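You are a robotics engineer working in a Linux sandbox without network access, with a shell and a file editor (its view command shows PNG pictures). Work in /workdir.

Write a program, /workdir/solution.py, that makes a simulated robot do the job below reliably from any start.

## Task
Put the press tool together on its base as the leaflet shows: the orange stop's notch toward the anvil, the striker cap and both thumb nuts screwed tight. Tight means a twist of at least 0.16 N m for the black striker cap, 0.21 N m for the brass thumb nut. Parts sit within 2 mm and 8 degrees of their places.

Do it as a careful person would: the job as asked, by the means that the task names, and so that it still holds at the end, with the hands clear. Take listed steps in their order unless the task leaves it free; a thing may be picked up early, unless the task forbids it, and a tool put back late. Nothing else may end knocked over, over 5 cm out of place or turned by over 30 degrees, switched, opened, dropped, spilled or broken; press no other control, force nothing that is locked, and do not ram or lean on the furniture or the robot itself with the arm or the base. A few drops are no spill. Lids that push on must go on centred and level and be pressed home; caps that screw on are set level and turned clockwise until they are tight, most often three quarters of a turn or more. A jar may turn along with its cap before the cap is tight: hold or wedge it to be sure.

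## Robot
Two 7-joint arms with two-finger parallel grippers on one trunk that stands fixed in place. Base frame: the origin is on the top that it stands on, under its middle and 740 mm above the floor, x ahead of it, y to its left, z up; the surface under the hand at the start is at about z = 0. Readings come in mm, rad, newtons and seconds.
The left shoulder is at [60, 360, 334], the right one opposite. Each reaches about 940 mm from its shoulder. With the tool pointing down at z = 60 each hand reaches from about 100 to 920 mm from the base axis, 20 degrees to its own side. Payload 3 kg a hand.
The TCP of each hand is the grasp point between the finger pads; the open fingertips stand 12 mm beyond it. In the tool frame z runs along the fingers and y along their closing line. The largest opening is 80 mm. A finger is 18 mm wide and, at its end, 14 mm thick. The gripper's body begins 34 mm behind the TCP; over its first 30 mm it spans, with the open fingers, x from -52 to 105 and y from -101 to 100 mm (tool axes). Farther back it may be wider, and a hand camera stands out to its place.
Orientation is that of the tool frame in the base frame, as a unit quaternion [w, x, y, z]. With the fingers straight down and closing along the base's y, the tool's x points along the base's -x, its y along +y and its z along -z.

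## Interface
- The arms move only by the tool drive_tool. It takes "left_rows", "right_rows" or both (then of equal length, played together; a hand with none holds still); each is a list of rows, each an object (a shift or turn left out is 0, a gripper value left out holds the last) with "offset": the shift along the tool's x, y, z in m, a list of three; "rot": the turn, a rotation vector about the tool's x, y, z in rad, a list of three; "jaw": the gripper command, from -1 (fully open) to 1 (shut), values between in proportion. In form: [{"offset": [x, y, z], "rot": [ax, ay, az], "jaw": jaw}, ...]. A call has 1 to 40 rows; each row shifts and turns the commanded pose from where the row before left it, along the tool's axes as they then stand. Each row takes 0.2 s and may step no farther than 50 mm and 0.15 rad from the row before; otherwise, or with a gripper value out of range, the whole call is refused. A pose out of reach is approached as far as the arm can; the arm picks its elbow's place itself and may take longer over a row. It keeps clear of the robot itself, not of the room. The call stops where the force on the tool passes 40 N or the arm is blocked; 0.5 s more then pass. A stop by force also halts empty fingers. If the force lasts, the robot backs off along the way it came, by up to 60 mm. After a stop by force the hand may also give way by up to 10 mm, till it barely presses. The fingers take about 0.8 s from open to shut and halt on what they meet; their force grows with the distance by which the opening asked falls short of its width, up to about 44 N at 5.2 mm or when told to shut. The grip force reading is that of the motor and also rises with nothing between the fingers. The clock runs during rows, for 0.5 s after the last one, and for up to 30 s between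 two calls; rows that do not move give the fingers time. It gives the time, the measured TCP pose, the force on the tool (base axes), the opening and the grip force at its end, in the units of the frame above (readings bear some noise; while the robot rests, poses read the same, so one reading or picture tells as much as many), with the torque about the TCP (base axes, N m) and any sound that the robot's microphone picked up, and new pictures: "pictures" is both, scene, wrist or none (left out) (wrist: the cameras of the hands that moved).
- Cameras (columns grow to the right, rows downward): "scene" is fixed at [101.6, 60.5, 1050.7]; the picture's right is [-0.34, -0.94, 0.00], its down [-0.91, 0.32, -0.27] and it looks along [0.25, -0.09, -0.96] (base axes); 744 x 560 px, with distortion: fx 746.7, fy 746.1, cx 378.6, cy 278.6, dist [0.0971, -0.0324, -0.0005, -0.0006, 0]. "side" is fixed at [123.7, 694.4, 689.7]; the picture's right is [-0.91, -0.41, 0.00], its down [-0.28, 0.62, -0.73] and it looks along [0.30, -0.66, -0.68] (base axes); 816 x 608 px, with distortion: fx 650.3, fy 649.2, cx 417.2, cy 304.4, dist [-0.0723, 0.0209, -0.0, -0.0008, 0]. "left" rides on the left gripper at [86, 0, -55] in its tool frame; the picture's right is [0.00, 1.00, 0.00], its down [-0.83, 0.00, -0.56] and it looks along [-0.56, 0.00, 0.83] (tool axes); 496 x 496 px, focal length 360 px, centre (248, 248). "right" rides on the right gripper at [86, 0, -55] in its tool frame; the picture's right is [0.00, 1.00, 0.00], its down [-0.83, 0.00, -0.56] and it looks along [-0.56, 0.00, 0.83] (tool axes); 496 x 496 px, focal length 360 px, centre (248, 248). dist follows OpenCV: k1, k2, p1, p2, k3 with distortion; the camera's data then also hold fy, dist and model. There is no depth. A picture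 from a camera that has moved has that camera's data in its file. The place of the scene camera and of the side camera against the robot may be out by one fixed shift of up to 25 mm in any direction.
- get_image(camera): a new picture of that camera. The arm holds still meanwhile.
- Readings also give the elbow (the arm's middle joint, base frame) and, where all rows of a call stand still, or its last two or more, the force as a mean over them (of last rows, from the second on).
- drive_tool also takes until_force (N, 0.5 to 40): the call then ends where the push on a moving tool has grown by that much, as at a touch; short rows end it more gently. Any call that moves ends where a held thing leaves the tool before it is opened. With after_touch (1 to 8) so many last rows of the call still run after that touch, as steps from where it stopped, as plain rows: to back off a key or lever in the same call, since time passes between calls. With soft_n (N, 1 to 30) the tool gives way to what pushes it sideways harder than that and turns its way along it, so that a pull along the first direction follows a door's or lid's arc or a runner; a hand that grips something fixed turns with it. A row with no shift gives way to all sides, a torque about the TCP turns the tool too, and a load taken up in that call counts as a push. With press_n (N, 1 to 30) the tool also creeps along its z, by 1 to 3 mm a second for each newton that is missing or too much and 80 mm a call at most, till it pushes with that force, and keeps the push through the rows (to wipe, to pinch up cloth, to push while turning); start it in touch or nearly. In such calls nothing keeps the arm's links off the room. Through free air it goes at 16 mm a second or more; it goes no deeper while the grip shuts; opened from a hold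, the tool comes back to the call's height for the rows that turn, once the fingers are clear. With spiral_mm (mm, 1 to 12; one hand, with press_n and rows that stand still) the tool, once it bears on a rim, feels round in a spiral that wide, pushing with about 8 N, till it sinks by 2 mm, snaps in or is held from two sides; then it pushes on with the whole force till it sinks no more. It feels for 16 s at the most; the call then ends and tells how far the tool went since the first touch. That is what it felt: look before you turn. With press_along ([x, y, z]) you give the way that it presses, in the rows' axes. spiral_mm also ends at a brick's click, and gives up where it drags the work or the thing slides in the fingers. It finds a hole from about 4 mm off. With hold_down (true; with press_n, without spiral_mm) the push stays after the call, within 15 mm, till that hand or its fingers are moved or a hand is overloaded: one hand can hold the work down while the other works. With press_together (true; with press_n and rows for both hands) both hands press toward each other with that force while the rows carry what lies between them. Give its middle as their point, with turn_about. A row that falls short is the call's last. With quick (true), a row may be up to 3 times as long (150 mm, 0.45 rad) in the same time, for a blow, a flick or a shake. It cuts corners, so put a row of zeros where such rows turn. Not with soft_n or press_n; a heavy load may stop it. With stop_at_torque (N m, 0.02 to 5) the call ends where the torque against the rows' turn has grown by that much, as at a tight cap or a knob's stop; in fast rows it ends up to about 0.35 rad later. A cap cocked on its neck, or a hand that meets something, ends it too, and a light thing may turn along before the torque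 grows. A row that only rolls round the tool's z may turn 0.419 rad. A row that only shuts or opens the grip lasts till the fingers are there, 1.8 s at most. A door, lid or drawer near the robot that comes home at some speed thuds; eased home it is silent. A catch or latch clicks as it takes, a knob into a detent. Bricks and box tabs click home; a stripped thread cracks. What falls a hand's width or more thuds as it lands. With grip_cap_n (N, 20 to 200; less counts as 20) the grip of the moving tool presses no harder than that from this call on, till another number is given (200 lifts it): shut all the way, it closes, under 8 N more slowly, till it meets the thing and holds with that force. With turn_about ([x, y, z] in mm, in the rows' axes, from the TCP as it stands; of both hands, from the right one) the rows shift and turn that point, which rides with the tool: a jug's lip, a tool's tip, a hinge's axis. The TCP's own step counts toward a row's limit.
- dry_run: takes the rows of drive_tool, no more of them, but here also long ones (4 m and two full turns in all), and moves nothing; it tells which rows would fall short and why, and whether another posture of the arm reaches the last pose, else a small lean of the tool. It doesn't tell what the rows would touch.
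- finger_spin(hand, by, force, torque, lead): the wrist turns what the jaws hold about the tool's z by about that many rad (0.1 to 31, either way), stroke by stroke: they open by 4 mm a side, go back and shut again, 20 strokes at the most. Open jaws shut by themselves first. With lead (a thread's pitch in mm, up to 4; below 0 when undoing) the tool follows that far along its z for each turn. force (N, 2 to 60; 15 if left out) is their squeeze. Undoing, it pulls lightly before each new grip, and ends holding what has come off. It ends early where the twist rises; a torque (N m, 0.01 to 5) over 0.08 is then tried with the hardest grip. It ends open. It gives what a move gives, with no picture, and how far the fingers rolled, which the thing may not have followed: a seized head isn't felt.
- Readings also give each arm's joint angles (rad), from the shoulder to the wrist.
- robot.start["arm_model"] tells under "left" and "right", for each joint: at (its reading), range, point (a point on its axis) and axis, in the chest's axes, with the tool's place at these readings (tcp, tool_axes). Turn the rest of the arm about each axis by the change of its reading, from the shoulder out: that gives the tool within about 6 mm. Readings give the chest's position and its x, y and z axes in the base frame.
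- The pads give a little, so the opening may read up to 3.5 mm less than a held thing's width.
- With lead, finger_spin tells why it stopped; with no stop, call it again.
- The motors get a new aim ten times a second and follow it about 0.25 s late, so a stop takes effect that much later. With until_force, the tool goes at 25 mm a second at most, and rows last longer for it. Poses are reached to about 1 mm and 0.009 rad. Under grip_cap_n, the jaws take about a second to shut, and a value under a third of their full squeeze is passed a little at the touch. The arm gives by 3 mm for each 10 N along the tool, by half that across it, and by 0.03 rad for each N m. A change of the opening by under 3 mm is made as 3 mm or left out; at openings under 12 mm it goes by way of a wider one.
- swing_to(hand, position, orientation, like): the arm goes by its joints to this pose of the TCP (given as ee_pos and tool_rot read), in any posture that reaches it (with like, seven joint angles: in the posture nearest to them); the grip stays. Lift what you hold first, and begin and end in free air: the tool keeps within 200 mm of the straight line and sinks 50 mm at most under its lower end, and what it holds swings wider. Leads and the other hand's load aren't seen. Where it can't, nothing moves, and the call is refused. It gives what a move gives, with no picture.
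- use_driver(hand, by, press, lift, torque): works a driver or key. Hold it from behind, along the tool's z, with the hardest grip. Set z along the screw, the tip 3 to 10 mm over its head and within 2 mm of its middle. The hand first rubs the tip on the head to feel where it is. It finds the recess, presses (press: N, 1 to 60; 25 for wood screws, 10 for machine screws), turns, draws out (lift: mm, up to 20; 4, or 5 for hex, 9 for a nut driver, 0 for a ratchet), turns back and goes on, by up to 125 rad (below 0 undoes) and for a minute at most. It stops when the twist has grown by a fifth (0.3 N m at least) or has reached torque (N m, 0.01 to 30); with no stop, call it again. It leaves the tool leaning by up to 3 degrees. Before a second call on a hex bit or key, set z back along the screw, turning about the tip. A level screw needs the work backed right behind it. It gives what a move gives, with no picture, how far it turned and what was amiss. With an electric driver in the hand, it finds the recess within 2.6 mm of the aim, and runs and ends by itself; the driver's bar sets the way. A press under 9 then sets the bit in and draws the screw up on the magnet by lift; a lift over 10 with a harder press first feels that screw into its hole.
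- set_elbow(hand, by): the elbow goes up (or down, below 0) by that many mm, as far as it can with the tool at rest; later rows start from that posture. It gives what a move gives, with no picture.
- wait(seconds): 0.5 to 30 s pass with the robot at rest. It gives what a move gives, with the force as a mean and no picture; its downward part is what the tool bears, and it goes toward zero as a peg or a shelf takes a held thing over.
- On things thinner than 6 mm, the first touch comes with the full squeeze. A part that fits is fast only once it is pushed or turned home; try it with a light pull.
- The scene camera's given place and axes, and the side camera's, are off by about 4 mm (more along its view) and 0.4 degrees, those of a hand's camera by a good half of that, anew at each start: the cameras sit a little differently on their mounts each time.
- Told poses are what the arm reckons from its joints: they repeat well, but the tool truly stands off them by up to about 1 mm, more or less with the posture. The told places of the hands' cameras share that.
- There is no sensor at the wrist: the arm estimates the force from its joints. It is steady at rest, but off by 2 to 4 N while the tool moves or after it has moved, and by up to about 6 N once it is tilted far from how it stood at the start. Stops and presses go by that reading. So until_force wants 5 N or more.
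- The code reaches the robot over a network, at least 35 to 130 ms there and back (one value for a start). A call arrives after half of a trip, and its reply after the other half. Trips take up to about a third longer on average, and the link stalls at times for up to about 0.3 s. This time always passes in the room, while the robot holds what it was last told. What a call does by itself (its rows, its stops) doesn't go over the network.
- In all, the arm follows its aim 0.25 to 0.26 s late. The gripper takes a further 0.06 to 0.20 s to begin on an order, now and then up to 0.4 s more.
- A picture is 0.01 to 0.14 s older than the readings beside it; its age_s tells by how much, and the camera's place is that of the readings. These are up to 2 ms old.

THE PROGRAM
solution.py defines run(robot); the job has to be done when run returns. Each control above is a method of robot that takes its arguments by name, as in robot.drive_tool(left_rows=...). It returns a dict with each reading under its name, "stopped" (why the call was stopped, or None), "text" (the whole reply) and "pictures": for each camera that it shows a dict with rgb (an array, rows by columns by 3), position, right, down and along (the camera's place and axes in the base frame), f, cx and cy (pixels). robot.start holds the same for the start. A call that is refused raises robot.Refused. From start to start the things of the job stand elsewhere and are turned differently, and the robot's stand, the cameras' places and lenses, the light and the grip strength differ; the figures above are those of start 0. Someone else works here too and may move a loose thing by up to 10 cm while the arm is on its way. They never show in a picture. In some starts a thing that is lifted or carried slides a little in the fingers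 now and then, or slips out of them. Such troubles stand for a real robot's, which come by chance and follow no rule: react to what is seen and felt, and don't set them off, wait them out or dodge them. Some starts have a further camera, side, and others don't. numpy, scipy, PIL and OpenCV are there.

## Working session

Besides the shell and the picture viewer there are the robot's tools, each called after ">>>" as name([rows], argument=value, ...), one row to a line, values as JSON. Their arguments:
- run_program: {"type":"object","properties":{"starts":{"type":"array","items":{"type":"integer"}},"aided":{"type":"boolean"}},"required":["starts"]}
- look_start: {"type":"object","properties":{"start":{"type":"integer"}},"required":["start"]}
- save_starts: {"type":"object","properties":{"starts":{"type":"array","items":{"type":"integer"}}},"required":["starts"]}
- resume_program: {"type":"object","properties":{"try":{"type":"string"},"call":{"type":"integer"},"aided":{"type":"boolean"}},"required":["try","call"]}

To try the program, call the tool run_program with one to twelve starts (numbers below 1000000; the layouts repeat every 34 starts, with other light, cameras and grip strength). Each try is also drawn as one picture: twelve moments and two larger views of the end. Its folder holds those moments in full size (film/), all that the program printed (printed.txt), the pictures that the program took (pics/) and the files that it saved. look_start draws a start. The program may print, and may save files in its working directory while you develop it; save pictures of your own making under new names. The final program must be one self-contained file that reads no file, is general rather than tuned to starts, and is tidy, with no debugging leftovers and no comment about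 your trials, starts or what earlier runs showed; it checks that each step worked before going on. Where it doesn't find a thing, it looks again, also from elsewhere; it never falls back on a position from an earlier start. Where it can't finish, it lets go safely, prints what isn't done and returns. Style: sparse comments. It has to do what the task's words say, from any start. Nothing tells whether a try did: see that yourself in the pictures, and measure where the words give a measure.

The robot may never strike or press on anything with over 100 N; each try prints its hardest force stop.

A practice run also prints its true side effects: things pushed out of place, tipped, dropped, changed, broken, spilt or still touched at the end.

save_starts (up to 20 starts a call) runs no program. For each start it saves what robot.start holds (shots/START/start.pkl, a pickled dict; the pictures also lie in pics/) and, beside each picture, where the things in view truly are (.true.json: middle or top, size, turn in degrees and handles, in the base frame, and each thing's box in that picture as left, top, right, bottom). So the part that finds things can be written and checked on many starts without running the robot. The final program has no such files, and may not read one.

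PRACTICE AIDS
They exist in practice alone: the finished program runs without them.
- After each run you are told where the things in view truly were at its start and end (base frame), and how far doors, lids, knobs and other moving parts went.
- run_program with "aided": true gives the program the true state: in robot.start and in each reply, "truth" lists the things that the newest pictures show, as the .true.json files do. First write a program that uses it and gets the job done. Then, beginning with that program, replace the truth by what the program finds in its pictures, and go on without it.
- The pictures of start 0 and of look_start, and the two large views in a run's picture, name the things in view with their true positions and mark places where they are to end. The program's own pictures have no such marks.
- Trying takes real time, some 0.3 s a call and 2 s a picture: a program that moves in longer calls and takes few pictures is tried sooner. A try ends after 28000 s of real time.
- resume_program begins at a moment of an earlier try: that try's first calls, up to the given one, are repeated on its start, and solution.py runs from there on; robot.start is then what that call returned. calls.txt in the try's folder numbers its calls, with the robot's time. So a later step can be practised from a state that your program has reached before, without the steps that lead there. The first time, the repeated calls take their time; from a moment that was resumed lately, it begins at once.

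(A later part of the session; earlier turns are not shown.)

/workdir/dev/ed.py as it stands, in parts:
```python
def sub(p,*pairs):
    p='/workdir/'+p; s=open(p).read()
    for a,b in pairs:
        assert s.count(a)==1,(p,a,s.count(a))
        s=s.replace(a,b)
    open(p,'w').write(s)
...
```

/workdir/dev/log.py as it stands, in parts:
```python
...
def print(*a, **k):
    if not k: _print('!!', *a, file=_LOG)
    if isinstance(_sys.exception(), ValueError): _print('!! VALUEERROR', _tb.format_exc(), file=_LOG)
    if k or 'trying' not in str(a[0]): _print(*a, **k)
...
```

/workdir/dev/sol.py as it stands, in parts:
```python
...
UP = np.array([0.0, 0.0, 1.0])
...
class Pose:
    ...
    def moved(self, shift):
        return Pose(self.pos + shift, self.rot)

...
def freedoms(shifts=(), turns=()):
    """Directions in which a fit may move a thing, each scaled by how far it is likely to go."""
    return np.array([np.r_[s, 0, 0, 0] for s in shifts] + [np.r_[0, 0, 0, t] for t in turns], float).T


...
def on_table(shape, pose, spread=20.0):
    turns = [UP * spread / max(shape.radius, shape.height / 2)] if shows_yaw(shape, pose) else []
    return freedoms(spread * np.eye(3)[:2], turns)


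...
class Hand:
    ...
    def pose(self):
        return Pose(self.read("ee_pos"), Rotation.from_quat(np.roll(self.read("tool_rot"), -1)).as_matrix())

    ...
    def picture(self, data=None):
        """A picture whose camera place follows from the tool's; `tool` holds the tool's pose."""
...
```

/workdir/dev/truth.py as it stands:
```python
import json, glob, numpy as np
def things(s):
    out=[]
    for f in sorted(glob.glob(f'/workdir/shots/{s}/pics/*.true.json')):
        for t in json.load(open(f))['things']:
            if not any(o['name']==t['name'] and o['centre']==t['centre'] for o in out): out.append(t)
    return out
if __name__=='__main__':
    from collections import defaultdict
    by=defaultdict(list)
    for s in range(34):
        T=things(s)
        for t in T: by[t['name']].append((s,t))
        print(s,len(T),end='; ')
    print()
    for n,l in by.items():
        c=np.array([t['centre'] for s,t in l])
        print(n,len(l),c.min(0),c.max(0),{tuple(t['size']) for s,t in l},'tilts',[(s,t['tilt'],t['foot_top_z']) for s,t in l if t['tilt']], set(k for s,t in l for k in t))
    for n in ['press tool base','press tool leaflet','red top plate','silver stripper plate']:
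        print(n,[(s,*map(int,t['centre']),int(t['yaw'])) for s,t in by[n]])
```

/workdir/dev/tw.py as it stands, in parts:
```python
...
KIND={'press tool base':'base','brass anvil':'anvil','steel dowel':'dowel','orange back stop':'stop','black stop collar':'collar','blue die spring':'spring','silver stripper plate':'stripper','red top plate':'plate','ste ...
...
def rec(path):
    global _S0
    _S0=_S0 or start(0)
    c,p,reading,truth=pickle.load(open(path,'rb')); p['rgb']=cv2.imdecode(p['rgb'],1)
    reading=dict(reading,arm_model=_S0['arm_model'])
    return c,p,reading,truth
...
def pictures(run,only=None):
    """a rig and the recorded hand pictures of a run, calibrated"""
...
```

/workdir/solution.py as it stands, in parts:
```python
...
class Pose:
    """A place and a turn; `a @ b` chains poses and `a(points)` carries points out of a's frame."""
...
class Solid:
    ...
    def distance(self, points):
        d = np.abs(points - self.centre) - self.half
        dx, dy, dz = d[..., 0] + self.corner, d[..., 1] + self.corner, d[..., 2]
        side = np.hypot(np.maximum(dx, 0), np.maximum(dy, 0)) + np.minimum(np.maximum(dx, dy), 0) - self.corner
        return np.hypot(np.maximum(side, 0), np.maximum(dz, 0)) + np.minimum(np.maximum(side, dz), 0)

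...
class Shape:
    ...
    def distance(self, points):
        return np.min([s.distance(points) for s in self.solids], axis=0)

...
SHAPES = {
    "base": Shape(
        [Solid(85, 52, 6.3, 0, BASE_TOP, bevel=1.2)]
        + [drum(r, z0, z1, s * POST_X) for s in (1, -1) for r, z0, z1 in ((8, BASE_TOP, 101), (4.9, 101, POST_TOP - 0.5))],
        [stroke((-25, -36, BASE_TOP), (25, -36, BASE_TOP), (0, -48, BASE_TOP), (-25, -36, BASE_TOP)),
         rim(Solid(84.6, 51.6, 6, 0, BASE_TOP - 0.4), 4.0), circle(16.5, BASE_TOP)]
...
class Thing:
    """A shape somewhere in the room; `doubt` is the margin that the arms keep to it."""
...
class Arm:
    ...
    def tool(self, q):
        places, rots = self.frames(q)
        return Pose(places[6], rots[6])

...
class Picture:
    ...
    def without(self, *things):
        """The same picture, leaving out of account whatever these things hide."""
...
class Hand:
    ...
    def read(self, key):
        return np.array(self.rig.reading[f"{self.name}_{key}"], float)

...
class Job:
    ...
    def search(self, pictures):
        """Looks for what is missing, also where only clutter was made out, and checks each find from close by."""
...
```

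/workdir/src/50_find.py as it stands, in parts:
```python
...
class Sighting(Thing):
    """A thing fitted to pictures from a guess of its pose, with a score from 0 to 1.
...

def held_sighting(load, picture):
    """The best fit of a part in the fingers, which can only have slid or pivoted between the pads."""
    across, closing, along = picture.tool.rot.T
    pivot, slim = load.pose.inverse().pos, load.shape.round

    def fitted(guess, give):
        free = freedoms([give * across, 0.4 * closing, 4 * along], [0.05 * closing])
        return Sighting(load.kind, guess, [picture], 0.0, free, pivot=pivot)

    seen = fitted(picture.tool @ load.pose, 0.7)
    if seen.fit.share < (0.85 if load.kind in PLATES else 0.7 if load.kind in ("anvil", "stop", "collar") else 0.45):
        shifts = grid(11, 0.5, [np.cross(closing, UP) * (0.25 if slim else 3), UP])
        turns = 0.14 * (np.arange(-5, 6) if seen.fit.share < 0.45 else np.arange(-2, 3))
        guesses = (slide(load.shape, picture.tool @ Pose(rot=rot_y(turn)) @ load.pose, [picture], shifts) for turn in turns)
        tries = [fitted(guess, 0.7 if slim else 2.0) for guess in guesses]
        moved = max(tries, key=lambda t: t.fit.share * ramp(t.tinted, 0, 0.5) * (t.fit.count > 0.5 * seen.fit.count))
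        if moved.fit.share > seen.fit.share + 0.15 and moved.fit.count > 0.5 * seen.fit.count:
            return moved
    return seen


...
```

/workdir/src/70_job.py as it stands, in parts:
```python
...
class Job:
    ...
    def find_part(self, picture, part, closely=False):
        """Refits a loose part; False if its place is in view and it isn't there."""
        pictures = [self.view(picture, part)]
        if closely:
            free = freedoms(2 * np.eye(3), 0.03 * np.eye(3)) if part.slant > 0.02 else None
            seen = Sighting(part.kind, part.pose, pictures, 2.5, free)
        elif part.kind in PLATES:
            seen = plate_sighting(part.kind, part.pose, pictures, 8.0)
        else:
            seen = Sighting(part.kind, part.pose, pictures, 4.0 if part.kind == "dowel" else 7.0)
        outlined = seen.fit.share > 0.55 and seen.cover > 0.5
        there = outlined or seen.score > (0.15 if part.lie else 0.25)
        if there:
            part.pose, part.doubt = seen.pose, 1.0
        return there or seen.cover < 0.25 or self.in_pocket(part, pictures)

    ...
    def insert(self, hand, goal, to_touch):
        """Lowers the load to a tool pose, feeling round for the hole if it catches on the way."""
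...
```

```bash
cd /workdir && sed -n 1,157p src/70_job.py; cat dev/tpick.py
```

```text
# ---------------------------------------------------------------- the job

THREAD_LEAD = 1.5 / (2 * np.pi)
FAILURES = (Trouble, Hopeless, ValueError)


class Job:
    """Brings the parts to their seats one by one, looking before and after each move."""

    def __init__(self, rig):
        self.rig, self.room = rig, rig.room
        self.seats = leaflet_seats()
        self.setbacks = collections.Counter()
        self.lost_at, self.mistaken = {}, []

    # ---- knowing where things are

    @property
    def base(self):
        return self.room.of("base")[0]

    def seated(self):
        return [seat.part for seat in self.seats if seat.part]

    def loose(self, *kinds):
        return [t for t in self.room.things if t.kind in kinds and t not in self.seated()]

    def unaccounted(self):
        wanted = collections.Counter(kind for group in STOCK for kind in group)
        wanted.subtract(t.kind for t in self.room.things + [hand.load for hand in self.rig.hands] if t)
        return +wanted

    def missing(self):
        return set(self.unaccounted()) - {"rack"}

    def view(self, picture, thing):
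        """A picture in which all else near the thing only hides it."""
        near = [t for t in self.room.things if t is not thing and t.kind != "clutter" and t.distance(thing.middle) < 220]
        return picture.without(*near)

    def gone(self, pictures):
        """The loose things that the pictures fail to show where they were; dowels are too slim to tell."""
        things = self.loose("block", *GRIPS.keys() - {"dowel"})
        shares = [tint_shares(t.kind, t.pose, [self.view(p, t) for p in pictures if p.overlooks(t.middle)]) for t in things]
        return [t for t, (tinted, _, views) in zip(things, shares) if views > 0.6 and tinted < 0.2]

    def forget(self, *things):
        self.room.things = [t for t in self.room.things if t not in things]

    def lose(self, *things):
        """Forgets things that have to be found anew; the block and the dowels in it go together."""
        for block in self.loose("block"):
            group = [block] + [t for t in self.loose("dowel") if block.distance(t.pose.pos) < -block.doubt - 2]
            if set(group) & set(things):
                self.forget(*group)
        self.forget(*things)
        self.lost_at.update({t.kind: t.middle for t in things if t.kind in FALLS and not t.lie})

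    def take_stock(self):
        pictures = survey(self.rig)
        for leaflet in leaflets(self.room, pictures):
            self.room.things += [Thing("leaflet", leaflet.pose, 12.0), leaflet_stand(leaflet)]
        inventory(self.room, pictures, self.unaccounted())
        self.room.things += clutter(self.room, pictures)
        for plate in self.loose(*PLATES):
            self.inspect(plate)
        for shift in (0, 110, -110):
            if self.missing():
                self.search(sweep(self.rig, shift) if shift else pictures)
        if not self.room.of("base"):
            raise Trouble("the base was not found")
        self.base.doubt = 1.0

    def inspect(self, part):
        """Looks at a part from several sides, as one view hardly tells how it lies; forgets it if it isn't there."""
        turns = (0, 2.1, -2.1) if part.kind in FALLS else (1.57, -1.57)
        pictures = [p for turn in turns for p in self.rig.look_at(part.middle, 290, part.pose.yaw + turn)]
        views = [self.view(p, part) for p in pictures]
        if not views and not part.lie:
            return
        if part.kind in FALLS:
            others, middle = [t for t in self.room.things if t is not part], part.middle[:2]
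            guesses = [part] + [t for p in pictures[:2]
                                for t in fallen_sightings(part.kind, p, middle - 45, middle + 45, self.room, others)[:6]]
            tries = [Sighting(part.kind, t.pose, views, 3.0) for t in guesses if views]
            seen = max(tries, key=lambda t: t.merit, default=None)
        else:
            seen = plate_sighting(part.kind, part.pose, views, 8.0)
        if seen and seen.score > 0.3 and (part.kind not in PINS or seen.fit.share > 0.43):
            part.pose, part.doubt = seen.pose, 2.0
        elif part.kind in FALLS or seen.score < 0.2:
            self.forget(part)
            self.mistaken.append(part)

    def search(self, pictures):
        """Looks for what is missing, also where only clutter was made out, and checks each find from close by."""
        for _ in range(4):
            boxes, mistakes = self.room.of("clutter"), len(self.mistaken)
            self.lose(*boxes, *self.gone(pictures))
            known, views = list(self.room.things), [p.without(*self.mistaken) for p in pictures]
            inventory(self.room, views, self.unaccounted())
            self.room.things += [box for box in boxes if all(box.distance(t.middle) > 0 for t in self.loose(*GRIPS))]
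            known += self.room.of("dowel")
            for kind in sorted(self.missing() & set(FALLS) & set(self.lost_at)):
                self.room.things += self.fallen(kind, views)[:1]
            for part in self.loose(*GRIPS):
                if part not in known:
                    self.inspect(part)
            if len(self.mistaken) == mistakes:
                break

    def fallen(self, kind, pictures):
        """Sightings of a dropped part, the likeliest first; it can lie on another thing only where it fell."""
        spot = self.lost_at[kind] * (1, 1, 0)
        areas = [(p, *shown_area(self.room, [p])) for p in pictures]
        areas += [(p, spot[:2] - 45, spot[:2] + 45) for p in pictures if p.overlooks(spot)]
        tries = [t for area in areas for t in fallen_sightings(kind, *area, self.room, self.room.things) if t.score > 0.25]
        away = {t: np.linalg.norm(t.foot - spot) / 140 for t in tries}
        return sorted((t for t in tries if t.foot[2] < 1 or away[t] < 1), key=lambda t: -t.merit / np.hypot(1, away[t]))

    def find_near(self, spot):
        """Looks for what is missing round the spot where it was last."""
        for distance, bearing in ((330, None), (400, 2.1), (400, -2.1)):
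            self.search(self.rig.look_at(spot * (1, 1, 0), distance, bearing))
            if not self.missing():
                break

    def find_base(self, picture):
        """Refits the base, and with it all that is seated; False if it isn't where it was."""
        base = self.base
        seen = Sighting("base", base.pose, [self.view(picture, base)], 5.0, on_table(base.shape, base.pose, 3.0))
        if seen.fit.share > 0.45:
            self.move_base(seen.pose)
        return seen.fit.share > 0.45

    def move_base(self, pose):
        for part in self.seated():
            part.pose = pose @ self.base.pose.inverse() @ part.pose
        self.base.pose, self.base.doubt = pose, 1.0

    def relocate_base(self):
        mine = [self.base] + self.seated()
        for bearing in (None, 2.1, -2.1):
            pictures = [p.without(*(t for t in self.room.things if t not in mine))
                        for p in self.rig.look_at(self.base.pose.pos, 420, bearing)]
            tries = []
            for guess in candidates("base", pictures, self.base.pose.pos[:2] - 130, self.base.pose.pos[:2] + 130, 3):
                for pose in (guess, guess @ flat_pose(0, 0, 0, np.pi)):
                    stack = [Thing(seat.kind, pose @ seat.pose) for seat in self.seats if seat.part]
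                    tries += [Sighting("base", pose, [p.without(*stack)], 12.0) for p in pictures]
            best = max(tries, key=lambda t: t.score, default=None)
            if best and best.score > 0.4:
                return self.move_base(best.pose)
        raise Trouble("the base was not found again")

import sys; sys.path.insert(0,'/workdir/dev')
from tw import *
import re
rows=[]
for log in sorted(sum((glob.glob(f'/workdir/runs/{r}*/log.txt') for r in sys.argv[2:]),[])):
    L=open(log).read().split('\n'); want={}
    for i,l in enumerate(L):
        m=re.match(r'< find_part -> True <(\w+) .*? tilt 0 ',l)
        if m and 'pic' in L[i-1]: want[int(re.search(r'#(\d+)',L[i-1])[1])]=(m[1],'until_force' in L[i-2])
    run=os.path.dirname(log); rig,pics=pictures(run,list(want))
    for p in pics:
        n=int(p.name.split('/')[1][:4]); st=rec(glob.glob(f'{run}/rec/{n:04d}_*')[0])[2]['state']; k,close=want[n]
        if not close: first=p; continue
        T=[Thing(kk,Pose(pos,R)) for kk,pos,R in st['things'] if kk in SHAPES]
        part=min((t for t in T if t.kind==k),key=lambda t:np.linalg.norm(t.middle-p.tool.pos))
        tr=[t for t in p.raw if KIND.get(t['name'])==k]
        if not tr: continue
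        t=min(tr,key=lambda t:np.linalg.norm(part.middle-t['centre']))
        v=[p.without(*[t for t in T if t is not part and t.distance(part.middle)<220])]
        sight=unit(p.place.pos-part.middle); out=[np.linalg.norm((part.middle-t['centre'])[:2]),0]
        for mode in range(4):
            yaw=[UP*20/max(part.shape.radius,part.shape.height/2)]*int(shows_yaw(part.shape,part.pose))
            free=[None,freedoms(np.diag([20,20,1.]),yaw),freedoms(np.diag([2,2,2.]),yaw),freedoms(np.diag([1,1,1.]),yaw)][mode]
            s=Sighting(k,part.pose,v,2.5,free,*([p.place.rot.T[:2]] if mode else []))
            out+=[np.linalg.norm((s.middle-t['centre'])[:2]),s.fit.share]
        rows.append((k,sight[2],out,run[-12:],n))
pickle.dump(rows,open(sys.argv[1],'wb'))
```

```bash
cd /workdir && sed -n 233,565p src/70_job.py
```

```text
                spare, things = spare or leg, self.room.things
                self.forget(*skip)
                onward = self.direct_pick(Thing(load.kind, leg.part), seat)
                self.room.things = things
                if onward:
                    return leg
        return spare

    def pick(self, part, leg, grip, later):
        """Takes a part up, unless a look shows that the plan no longer fits."""
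        hand, planned = leg.hand, part.pose
        self.setbacks[hand, grip] += 1
        hand.set_jaws(leg.gap)
        self.rig.go(hand, leg.q, [later.q])
        picture = hand.picture()
        there = self.find_part(picture, part)
        shifted = [] if self.setbacks[part.kind, "shifted"] > 1 else self.gone([picture])
        if there and not shifted and np.all(np.less(planned.apart(part.pose), (7, 0.1))):
            poses = [part.pose @ planned.inverse() @ pose for pose in leg.poses]
            hand.must_move(*poses[:-1])
            stopped = hand.move(poses[-1], until_force=12)
            there = self.find_part(hand.picture(), part, closely=True)
            if there and not stopped:
                self.grasp(hand, part, grip, part.pose @ planned.inverse() @ leg.part)
            if hand.move(*poses[-2::-1]) and hand.load and hand.pose.pos[2] < poses[-1].pos[2] + 3:
                self.write_off(self.release(hand, leg.gap))
                raise Trouble(f"the {part.kind} did not come up")
            if stopped:
                raise Trouble(f"the fingers did not get round the {part.kind}: {stopped}")
        self.setbacks[hand, grip] -= 1
        if hand.load:
            self.check_hold(hand)
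        elif shifted or not there:
            self.setbacks[part.kind, "shifted"] += 1
            self.setbacks[hand, grip] += 0.3
            self.lose(part, *shifted)
            self.find_near(part.pose.pos)

    def grasp(self, hand, part, grip, pose):
        hand.settle(pose @ grip.tool)
        held = grip.tool.inverse()
        off = hand.pose.inverse()(pose.pos) - held.pos
        hand.set_jaws(0)
        hand.load = Load(part.kind, held.moved(off * (1, 0, 1)), grip)
        self.forget(part)

    def write_off(self, part):
        """Notes that a find can't be taken up; from the second time on it counts as a fixture."""
        self.setbacks[part.kind, "stuck"] += 1
        if self.setbacks[part.kind, "stuck"] > 1:
            part.kind = "fixture"

    def release(self, hand, gap):
        part = Thing(hand.load.kind, hand.pose @ hand.load.pose, 1.0)
        hand.set_jaws(gap)
        hand.load = None
        self.room.things.append(part)
        return part

    def put_down(self, hand):
        load = hand.load
        leg = self.rest_leg(hand, load) or self.rest_leg(hand, load.ideal)
        if not leg:
            raise Trouble(f"there is no place to put the {load.kind} down")
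        self.rig.go(hand, leg.q)
        self.lost_at[load.kind] = leg.part.pos
        hand.must_move(*leg.poses[:-1])
        self.check_hold(hand)
        hand.move(leg.poses[-1], leg.poses[-1].moved(-(2 + load.grip.lift) * UP), until_force=7)
        part = self.release(hand, leg.gap)
        part.pose = leg.part
        hand.move(*leg.poses[-2::-1])
        self.inspect(part)

    def set_aside(self, part):
        """Moves a part to a free spot; False if no hand can take it."""
        grips = grips_for(part) + (ASKEW_GRIPS if part.kind == "plate" and part.slant > 0.1 else [])
        plan = self.best_pick(part, grips, lambda hand, load: self.rest_leg(hand, load, [part]), first=True)
        if plan:
            self.pick(part, *plan)
            if self.holder():
                self.put_down(self.holder())
        return bool(plan)

    def fetch(self, seat):
        """Takes up a part for the seat, or does what brings that nearer."""
        parts = sorted(self.loose(seat.kind), key=lambda t: np.linalg.norm(t.pose.pos - self.base.pose(seat.pose.pos)))
        if not parts:
            self.find_lost(seat.kind, self.lost_at.get(seat.kind, self.base.middle))
            if not self.loose(seat.kind):
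                raise Hopeless(f"the {seat.kind} was not found")
            return
        for part in parts:
            ring = part.pose(part.shape.corners * (0.7, 0.7, 1))
            above = np.concatenate([ring + height * UP for height in (4, 12, 20)])
            cover = [t for t in self.loose(*PLATES) if t is not part and t.distance(above).min() < -t.doubt]
            if cover and self.set_aside(cover[0]):
                return
            plan = self.direct_pick(part, seat)
            if plan:
                return self.pick(part, *plan)
        neighbours = [t for t in self.loose(*GRIPS) if t not in parts and t.distance(parts[0].middle) < 110]
        if not any(map(self.set_aside, parts + sorted(neighbours, key=lambda t: t.distance(parts[0].middle)))):
            if parts[0].lie:
                self.write_off(parts[0])
            self.forget(*self.loose(seat.kind))
            self.find_near(parts[0].pose.pos)
            raise Trouble(f"no hand can take the {seat.kind}")

    def find_lost(self, kind, spot):
        """Looks for a part round the spot where it was lost, then all over the table."""
        self.lost_at[kind], self.mistaken = spot, []
        for distance, bearing in ((400, None), (400, 2.1), (400, -2.1), (300, 0.0)):
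            if kind in self.missing():
                self.search(self.rig.look_at(spot * (1, 1, 0), distance, bearing))
        for shift in (0, 110):
            if kind in self.missing():
                self.search(sweep(self.rig, shift))

    # ---- assembling

    def deliver(self, hand, seat):
        """Brings the held part over its seat and lets it in."""
        load, planned = hand.load, self.base.pose
        fit = self.setbacks[load] < 2 and load.kind == seat.kind and not load.grip.askew
        leg = fit and plan_place(self.rig, hand, load.as_planned(), self.base, seat)
        if not leg:
            return self.put_down(hand)
        self.setbacks[load] += 1
        held = load.as_planned().pose
        drop = (leg.poses[-1] @ held).pos[2] - leg.part.pos[2]
        self.setbacks[hand, load.grip] += 1
        self.rig.go(hand, leg.q)
        self.setbacks[hand, load.grip] -= 1
        picture = hand.picture()
        self.find_load(hand, picture)
        if np.any(np.greater(held.inverse().apart(load.pose.inverse()), (3.5, 0.12))):
            raise Trouble(f"the {load.kind} slid in the fingers")
        if not self.find_base(picture.without(Thing(load.kind, picture.tool @ load.pose))):
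            return self.relocate_base()
        tool = self.base.pose @ planned.inverse() @ leg.part @ load.pose.inverse()
        hover, mouth = (tool.moved((seat.depth + height) * UP) for height in (HOVER, 4))
        hand.must_move(hover, mouth)
        aimed = load.pose
        self.find_load(hand, hand.picture())
        if np.any(np.greater(aimed.apart(load.pose), (2.5, 0.06))):
            hand.must_move(hover)
            raise Trouble(f"the {load.kind} slid in the fingers")
        hand.settle(mouth, aimed.pos)
        self.check_hold(hand)
        if not self.insert(hand, tool.moved(drop * UP), to_touch=seat.torque or drop < 0.5):
            hand.move(Pose(hand.aim.pos * (1, 1, 0) + hover.pos[2] * UP, hand.aim.rot))
            raise Trouble(f"the {seat.kind} did not go in")
        self.check_hold(hand)
        seat.part = self.release(hand, leg.gap)
        seat.part.pose = (self.base.pose @ seat.pose).moved(seat.rest * UP)
        hand.move(hand.aim.moved(8 * UP), hover)
        self.confirm(seat, [hand.picture()])

    def insert(self, hand, goal, to_touch):
        """Lowers the load to a tool pose, feeling round for the hole if it catches on the way."""
        for attempt in range(4):
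            left = hand.pose.pos[2] - goal.pos[2]
            hand.shift(-(left + 2.0 * to_touch) * UP, until_force=10)
            self.check_hold(hand)
            if hand.pose.pos[2] - goal.pos[2] < 2.5:
                return True
            before = hand.pose.pos[2]
            hand.drive([{}] * 3, press_n=12, spiral_mm=3, press_along=(-hand.pose.rot[2]).tolist())
            if hand.pose.pos[2] - goal.pos[2] < 2.5:
                return True
            if before - hand.pose.pos[2] < 1.5:
                break
        return False

    def measure(self, seat, pictures, expected, tolerance):
        """How far a part is over its expected height, looking again from elsewhere if it seems off or isn't seen."""
        misses = []
        for turn in (0, -1.2, 1.9):
            if turn or not pictures:
                pictures = self.rig.look_at(seat.part.middle, 250, self.base.pose.yaw + (turn or -1.9))
            if pictures:
                self.find_base(pictures[0])
                height = self.height_over_seat(pictures, seat, expected)
                misses += [] if height is None else [height - expected]
            if misses and abs(misses[-1]) < tolerance:
                break
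        return min(misses, key=abs, default=None)

    def confirm(self, seat, pictures):
        """Checks that a part is on its seat; if not, it counts as loose or as lost."""
        tolerance = 1.5 if seat.kind == "anvil" else 4.0
        miss = self.measure(seat, pictures, seat.rest, tolerance)
        if miss is None or abs(miss) > tolerance:
            part, seat.part = seat.part, None
            print(f"the {seat.kind} is not on its seat; trying again")
            part.pose = part.pose.moved((miss or 0) * UP)
            if miss is None and seat.kind != "anvil":
                self.forget(part)
                self.find_lost(seat.kind, part.middle)

    def tighten(self, seat):
        """Turns a cap or nut clockwise, stroke by stroke, until it bears more than the twist asked for."""
        leg, stroke_angle = plan_turn(self.rig, seat.part)
        hand, planned, width = leg.hand, self.base.pose, GRIPS[seat.kind][0].width
        hand.set_jaws(leg.gap)
        self.rig.go(hand, leg.q)
        if not self.find_base(hand.picture()):
            return self.relocate_base()
        hover, tool, _ = (self.base.pose @ planned.inverse() @ pose for pose in leg.poses)
        hand.must_move(hover, tool.moved(18 * UP))
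        hand.must_move(tool, until_force=12)
        hand.settle(tool)
        rise, tight = (seat.part.pose.pos - self.base.pose(seat.pose.pos))[2], False
        for _ in range(int(60 / stroke_angle)):
            hand.set_jaws(0)
            if not hand.holds(width):
                break
            start = hand.aim
            met = hand.turn(stroke_angle, min(rise, THREAD_LEAD * stroke_angle), stop_at_torque=0.3)
            feed = min(rise, THREAD_LEAD * hand.aim.apart(start)[1])
            rise -= feed
            hand.set_jaws(leg.gap)
            hand.turn_back(start.moved(-feed * UP))
            if met or not feed:
                tight = self.twist_borne(hand, seat.torque + 0.25, min(stroke_angle, 0.85), leg.gap) > seat.torque + 0.08
                if tight:
                    break
                hand.turn_back(start.moved(-feed * UP))
        hand.set_jaws(leg.gap)
        hand.shift((hover.pos - tool.pos)[2] * UP)
        miss = self.measure(seat, [hand.picture()], 0.0, 2.0)
        seat.part.pose = (self.base.pose @ seat.pose).moved(max(miss or 0, 0) * UP)
        seat.tight = tight and (miss or 0) < 2.0
        if not seat.tight:
            if miss is None:
                self.confirm(seat, [])
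            raise Trouble(f"the {seat.kind} did not come tight")

    def twist_borne(self, hand, torque, angle, gap):
        """Grips a screwed part, turns it on by small steps up to a torque, and tells what it bore.

        The torque reading wanders with the wrist's angle, so the measure is its drop as the fingers open.
        """
        hand.turn(0.05, 0)
        idle = hand.read("torque")[2]
        hand.set_jaws(0)
        for _ in range(int(angle / 0.05) - 1):
            hand.turn(0.05, 0)
            if hand.read("torque")[2] - idle > torque:
                loaded = hand.read("torque")[2]
                hand.set_jaws(gap)
                return loaded - hand.read("torque")[2]
        hand.set_jaws(gap)
        return 0.0

    def recover(self, seat):
        """Gets the hands out of a step that went wrong, and looks for what slipped from them."""
        self.rig.call("wait", seconds=1.0)
        for hand in self.rig.hands:
            load, spot = hand.load, hand.pose.pos
            if load and not hand.holds(load.width):
                hand.set_jaws(0)
            for _ in range(2):
                if spot[2] > 150 or not hand.move(Pose(spot + 45 * UP, hand.aim.rot), until_force=20):
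                    break
            if load and not hand.holds(load.width) and hand.gap > 5:
                load.width = hand.gap + 1.5
                self.setbacks[load] = 2
            elif load and not hand.holds(load.width):
                hand.load = None
                hand.set_jaws(OPEN)
                self.follow_slip(load.kind, Pose(spot, hand.pose.rot)(load.middle), seat)

    def follow_slip(self, kind, spot, seat):
        """Looks for a part that slipped at a spot. Over its seat it may have gone in; the anvil is set anew even so."""
        home = (self.base.pose @ seat.pose).moved(seat.rest * UP)
        if kind != seat.kind or np.linalg.norm((spot - home.pos)[:2]) > 15:
            return self.find_lost(kind, spot)
        part = Thing(kind, home)
        self.room.things.append(part)
        if kind != "anvil":
            seat.part = part
            self.confirm(seat, [])

    def fill(self, seat):
        """Works at a seat until its part is in place."""
        troubled = False
        for _ in range(24):
            try:
                if troubled:
                    troubled = False
                    self.recover(seat)
                if seat.done:
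                    return
                if seat.part:
                    self.tighten(seat)
                elif self.holder():
                    self.deliver(self.holder(), seat)
                else:
                    self.fetch(seat)
            except (Trouble, ValueError) as trouble:
                print(f"{trouble}; trying again")
                troubled = True
        if not seat.done:
            raise Hopeless(f"the {seat.kind} could not be put in its place")

    def finish(self):
        """Leaves both hands empty and clear of the work."""
        for hand in self.rig.hands:
            with contextlib.suppress(*FAILURES):
                if hand.load:
                    self.put_down(hand)
            if hand.load:
                hand.shift(-hand.pose.pos[2] * UP, until_force=7)
                self.release(hand, OPEN)
                hand.shift(60 * UP)
            with contextlib.suppress(*FAILURES):
                if hand.pose.pos[2] < 400:
                    any(self.rig.swing(hand, q) for q in PARKED)


def run(robot):
    job = Job(Rig(robot))
    try:
        job.take_stock()
        for seat in job.seats:
            job.fill(seat)
    except FAILURES as reason:
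        print(f"Giving up: {reason}")
    job.finish()
    undone = [seat.kind for seat in job.seats if not seat.done]
    print("Not done: " + ", ".join(undone) if undone else "The press tool is together.")
```

```bash
cd /workdir && cat dev/ed.py && python3 - <<'E'
import sys; sys.path.insert(0,'dev')
from ed import sub
sub('src/70_job.py',("""            free = freedoms(2 * np.eye(3), 0.03 * np.eye(3)) if part.slant > 0.02 else None
            seen = Sighting(part.kind, part.pose, pictures, 2.5, free)
""","""            seen = close_sighting(part, pictures[0])
"""))
sub('src/50_find.py',("""def held_sighting(load, picture):""",'''def close_sighting(part, picture):
    """The fit of a part between the open fingers. A flat view confounds height and distance, so both may give."""
    if part.slant > 0.02:
        return Sighting(part.kind, part.pose, [picture], 2.5, freedoms(2 * np.eye(3), 0.03 * np.eye(3)))
    free = np.c_[freedoms(np.eye(3)), on_table(part.shape, part.pose)[:, 2:]]
    seen = Sighting(part.kind, part.pose, [picture], 2.5, free, picture.place.rot.T[:2])
    seen.pose = seen.pose.moved((part.pose.pos - seen.pose.pos) * UP)
    return seen


def held_sighting(load, picture):'''))
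E
grep -n "class Thing" -A50 src/10_shapes.py; cat dev/build.py; cat dev/log.py
```

```text
def sub(p,*pairs):
    p='/workdir/'+p; s=open(p).read()
    for a,b in pairs:
        assert s.count(a)==1,(p,a,s.count(a))
        s=s.replace(a,b)
    open(p,'w').write(s)
def between(p,a,b,new):
    p='/workdir/'+p; s=open(p).read(); i=s.index(a); j=s.index(b,i) if b else len(s)
    open(p,'w').write(s[:i]+new+s[j:])
175:class Thing:
176-    """A shape somewhere in the room; `doubt` is the margin that the arms keep to it."""
177-
178-    def __init__(self, kind, pose, doubt=2.0, shape=None):
179-        self.kind, self.pose, self.doubt = kind, pose, doubt
180-        self.shape = shape or SHAPES[kind]
181-
182-    @property
183-    def middle(self):
184-        return self.pose(self.shape.height / 2 * UP)
185-
186-    @property
187-    def foot(self):
188-        """The point under its middle that is as low as it reaches."""
189-        return np.r_[self.middle[:2], self.pose(self.shape.corners)[:, 2].min()]
190-
191-    @property
192-    def lie(self):
193-        return int(np.argmax([rot[2] @ self.pose.rot[2] for rot in LIES[self.kind]]))
194-
195-    @property
196-    def slant(self):
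197-        """How far it is tilted out of its lie."""
198-        return np.arccos(min(LIES[self.kind][self.lie][2] @ self.pose.rot[2], 1))
199-
200-    def distance(self, points):
201-        return self.shape.distance(self.pose.inverse()(points)) - self.doubt
202-
203-    def hides(self, points, eye, grow=1.0):
204-        inverse = self.pose.inverse()
205-        return self.shape.hides(inverse(points), inverse(eye), grow)
import glob,sys
def text(skip=()): return ''.join(open(f).read() for f in sorted(glob.glob('/workdir/src/*.py')) if not any(k in f for k in skip))
if __name__=='__main__':
    t=text()
    open('/workdir/dev/sol.py','w').write(t)
    if len(sys.argv)>1:
        for f in sys.argv[1:]:
            if f!='final': t+='\n'+open(f).read()
        open('/workdir/solution.py','w').write(t)


# ---- development logging
import pickle as _pk, time as _tm, os as _os, sys as _sys, traceback as _tb
_LOG = open('log.txt', 'w', buffering=1)
np.set_printoptions(precision=1, suppress=True, linewidth=200)
def log(*a): print(*a, file=_LOG)
_KIND={'press tool base':'base','brass anvil':'anvil','steel dowel':'dowel','orange back stop':'stop','black stop collar':'collar','blue die spring':'spring','silver stripper plate':'stripper','red top plate':'plate','steel punch':'punch','black striker cap':'cap','brass thumb nut':'nut','wooden pin block':'block','wooden plate rest':'rack','press tool leaflet':'leaflet'}
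class Spy:
    truth = None
    def __init__(s, robot):
        s._r = robot; s.start = robot.start; s.Refused = robot.Refused; s.n = 0; s.last = robot.start; s.job = None
        _os.makedirs('rec', exist_ok=True)
    def __getattr__(s, name):
        f = getattr(s._r, name)
        def g(**kw):
            s.n += 1
            try: r = f(**kw)
            except s.Refused as e:
                log(f'  #{s.n} REFUSED', name, e, np.array(kw.get('position', 0)), np.round(kw.get('like', 0), 2).tolist()); raise
            if name == 'get_image':
                Spy.truth = r.get('truth')
                c = kw['camera']
                p = dict(r['pictures'][c]); p['rgb'] = cv2.imencode('.png', p['rgb'])[1]
                state = s.job and {'things': [(t.kind, t.pose.pos, t.pose.rot) for t in s.job.room.things], 'loads': {h.name: (h.load.kind, h.load.pose.pos, h.load.pose.rot) for h in s.job.rig.hands if h.load}}
                _pk.dump((c, p, dict({k: v for k, v in s.last.items() if k not in ('pictures', 'text', 'truth', 'arm_model')}, state=state), r.get('truth')), open(f'rec/{s.n:04d}_{c}.pkl', 'wb'))
                log(f'  #{s.n} pic {c}')
            else:
                s.last = r
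                h = kw.get('hand') or ('left' if 'left_rows' in kw else 'right')
                o = {k: (round(v, 2) if isinstance(v, float) else v) for k, v in kw.items() if k not in ('hand', 'left_rows', 'right_rows', 'position', 'orientation', 'like', 'press_along')}
                extra = (r['stopped'] or '').split('): ')[-1][:60]
                heard = [l for l in r.get('text', '').split('\n') if 'sound' in l or 'micro' in l or 'hear' in l]
                log(f"  #{s.n} t{r['time']} {name[:5]} {h[0]}", np.array(r[h + '_ee_pos']), 'F', np.array(r[h + '_ft_force']), 'Tz', r[h + '_torque'][2], 'gap', r[h + '_finger_gap'], r[h + '_grip_force'], o or '', extra or '', heard or '')
            return r
        return g
def _vs_truth(kind, middle):
    T = [t for t in Spy.truth or [] if _KIND.get(t['name']) == kind]
    if not T: return ''
    t = min(T, key=lambda t: np.linalg.norm(middle - t['centre']))
    return f"err {middle - t['centre']} true tilt {t.get('tilt')}"
def _show(x):
    if isinstance(x, Sighting): return f'<{x.kind} {x.middle} tilt {np.degrees(x.pose.tilt):.0f} s{x.score:.2f} sh{x.fit.share:.2f} n{x.fit.count} t{x.tinted:.2f} c{x.crowded:.2f} {_vs_truth(x.kind, x.middle)}>'
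    if isinstance(x, Thing): return f'<{x.kind} {x.pose.pos}' + (f' lie {x.lie}' if x.kind in LIES and x.lie else '') + '>'
    if isinstance(x, Seat): return f'seat:{x.kind}'
    if isinstance(x, Hand): return x.name
    if isinstance(x, Leg): return f'leg({x.hand.name} {x.cost:.1f} gap {x.gap})'
    if isinstance(x, Grip): return f'grip({x.width} {x.cost:.1f} askew {x.askew} lie {x.lie})'
    if isinstance(x, (list, tuple)): return '[' + ' '.join(filter(None, map(_show, x))) + ']'
    if isinstance(x, (Picture, Pose)): return ''
    return f'{x:.2f}' if isinstance(x, float) else str(x)
_DEPTH = [0]
_SEEN = []
def _wrap(cls, name, before=True, seen=False):
    f = getattr(cls, name)
    def g(self, *a, **k):
        if before: log('>', name, *map(_show, a))
        t = _tm.process_time(); del _SEEN[:]
        r = f(self, *a, **k)
        if not before: log('<', name, '->', _show(r), *(map(_show, sorted(_SEEN, key=lambda s: -s.score)[:2]) if seen else ()), '%.1fs' % (_tm.process_time() - t))
        return r
    setattr(cls, name, g)
for _n in ('recover', 'pick', 'put_down', 'set_aside', 'deliver', 'tighten', 'find_near', 'find_lost', 'relocate_base', 'finish', 'search'): _wrap(Job, _n)
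for _n in ('find_base', 'find_part', 'find_load', 'height_over_seat'): _wrap(Job, _n, False, True)
_insp = Job.inspect
def _insp2(self, part):
    t = _tm.process_time(); del _SEEN[:]; _insp(self, part); s = [x for x in _SEEN if x.pose is part.pose]
    log('< inspect', _show(part), _show(s[-1:]), 'kept' if part in self.room.things else 'DROPPED', '%.1fs' % (_tm.process_time() - t))
Job.inspect = _insp2
_hs = held_sighting
def held_sighting(load, picture):
    r = _hs(load, picture); T = [t for t in Spy.truth or [] if _KIND.get(t['name']) == load.kind]
    if T:
        t = min(T, key=lambda t: np.linalg.norm(picture.tool.pos - t['centre'])); c = picture.tool.inverse()(t['centre'])
        log('< HELD', load.kind, 'true-grasp', c - load.grip.tool.inverse()(load.shape.height / 2 * UP), 'tilt', t.get('tilt'), 'seen-true', picture.tool.inverse()(r.middle) - c, 'tilt %.0f sh %.2f' % (np.degrees(r.pose.tilt), r.fit.share))
    del _SEEN[:]
    return r
for _n in ('direct_pick', 'insert', 'twist_borne', 'measure'): _wrap(Job, _n, False)
_si = Sighting.__init__
def _si2(self, *a, **k): _si(self, *a, **k); _SEEN.append(self)
Sighting.__init__ = _si2
_inv = inventory
def inventory(room, pictures, wanted):
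    old = list(room.things); w = dict(wanted); t = _tm.process_time(); _inv(room, pictures, wanted); del _SEEN[:]
    log('< inventory', w if len(w) < 8 else '', 'missing', dict(+wanted), room.right_wall, room.back_wall, '%.1fs' % (_tm.process_time() - t))
    for t in room.things:
        if t not in old: log('    ', _show(t))
_clutter = clutter
def clutter(room, pictures):
    r = _clutter(room, pictures); log('< clutter', [(t.pose.pos[:2].round().tolist(), t.shape.solids[0].half[:2].round().tolist()) for t in r]); return r
_gone = Job.gone
def _gone2(self, pictures):
    r = _gone(self, pictures)
    if r: log('< GONE', _show(r))
    return r
Job.gone = _gone2
_ji = Job.__init__
def _ji2(self, rig): _ji(self, rig); rig.robot.job = self
Job.__init__ = _ji2
_print = print
def print(*a, **k):
    if not k: _print('!!', *a, file=_LOG)
    if isinstance(_sys.exception(), ValueError): _print('!! VALUEERROR', _tb.format_exc(), file=_LOG)
    if k or 'trying' not in str(a[0]): _print(*a, **k)
_run = run
def run(robot):
    try: _run(Spy(robot))
    except Exception:
        log('!! CRASH', _tb.format_exc()); raise
    log('cpu', _tm.process_time())
_route = Planner.route
def _route2(self, start, goal, balls, rng):
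    t = _tm.process_time(); r = _route(self, start, goal, balls, rng)
    if r is None:
        q = np.array([start, goal]); pl, ro = self.arm.frames(q)
        log('< NO ROUTE', start.round(2).tolist(), goal.round(2).tolist(), pl[:, 6].round().tolist(), 'arm', self.arm_gap(q), 'hand', self.hand_gap(pl[:, 6], ro[:, 6], balls), '%.1fs' % (_tm.process_time() - t))
    return r
Planner.route = _route2
```

```bash
cd /workdir && python3 dev/build.py dev/log.py && python3 -c "
import ast;ast.parse(open('solution.py').read())" && OMP_NUM_THREADS=1 python3 - <<'E'
import sys; sys.path.insert(0,'/workdir/dev')
from tw import *
import re
log='/workdir/runs/035_start306/log.txt'
L=open(log).read().split('\n'); want={}
for i,l in enumerate(L):
    m=re.match(r'< find_part -> True <(\w+) .*? tilt 0 ',l)
    if m and 'pic' in L[i-1]: want[int(re.search(r'#(\d+)',L[i-1])[1])]=(m[1],'until_force' in L[i-2])
run=os.path.dirname(log); rig,pics=pictures(run,list(want))
for p in pics:
    n=int(p.name.split('/')[1][:4]); st=rec(glob.glob(f'{run}/rec/{n:04d}_*')[0])[2]['state']; k,close=want[n]
    if not close: continue
    T=[Thing(kk,Pose(pos,R)) for kk,pos,R in st['things'] if kk in SHAPES]
    part=min((t for t in T if t.kind==k),key=lambda t:np.linalg.norm(t.middle-p.tool.pos))
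    tr=[t for t in p.raw if KIND.get(t['name'])==k]
    if not tr: continue
    t=min(tr,key=lambda t:np.linalg.norm(part.middle-t['centre']))
    s=close_sighting(part,p.without(*[t for t in T if t is not part and t.distance(part.middle)<220]))
    print(k,(part.middle-t['centre']).round(1),(s.middle-t['centre']).round(1),round(s.fit.share,2),round(s.score,2),round(s.cover,2), round(np.degrees(s.pose.yaw-part.pose.yaw),1))
E
```

```text
anvil [ 0.3 -0.3  0. ] [0.3 0.  0. ] 0.88 0.88 1.0 0.0
dowel [-0.1 -0.   0. ] [ 0.2 -0.1  0. ] 0.73 0.73 0.66 0.0
dowel [-0.2  0.5  0. ] [-0.1  0.7  0. ] 0.72 0.72 0.67 0.0
stop [-0.5 -0.3  0. ] [-0.7 -0.3  0. ] 0.91 0.91 1.0 -0.0
collar [0.2 0.1 0. ] [0.4 0.4 0. ] 0.79 0.79 1.0 0.0
collar [0. 0. 0.] [0.1 0.3 0. ] 0.87 0.87 1.0 0.0
stripper [ 0.4 -0.2  0. ] [0.3 0.1 0. ] 0.86 0.86 1.0 -0.1
spring [-0.3  0.3  0. ] [-0.8  0.7  0. ] 0.66 0.66 1.0 0.0
spring [-1.2 -0.1  0. ] [-1.3  0.4  0. ] 0.62 0.62 1.0 0.0
punch [-0.5  0.3 -0.5] [ 0.   0.3 -0.5] 0.68 0.68 1.0 0.0
cap [-1.  -0.4  0. ] [-0.  -0.3  0. ] 0.56 0.56 1.0 0.0
nut [-0.7  0.6  0. ] [-0.7  0.3  0. ] 0.74 0.74 1.0 0.0
nut [-0.2 -0.9  0. ] [ 0.2 -0.   0. ] 0.79 0.79 1.0 0.0
```

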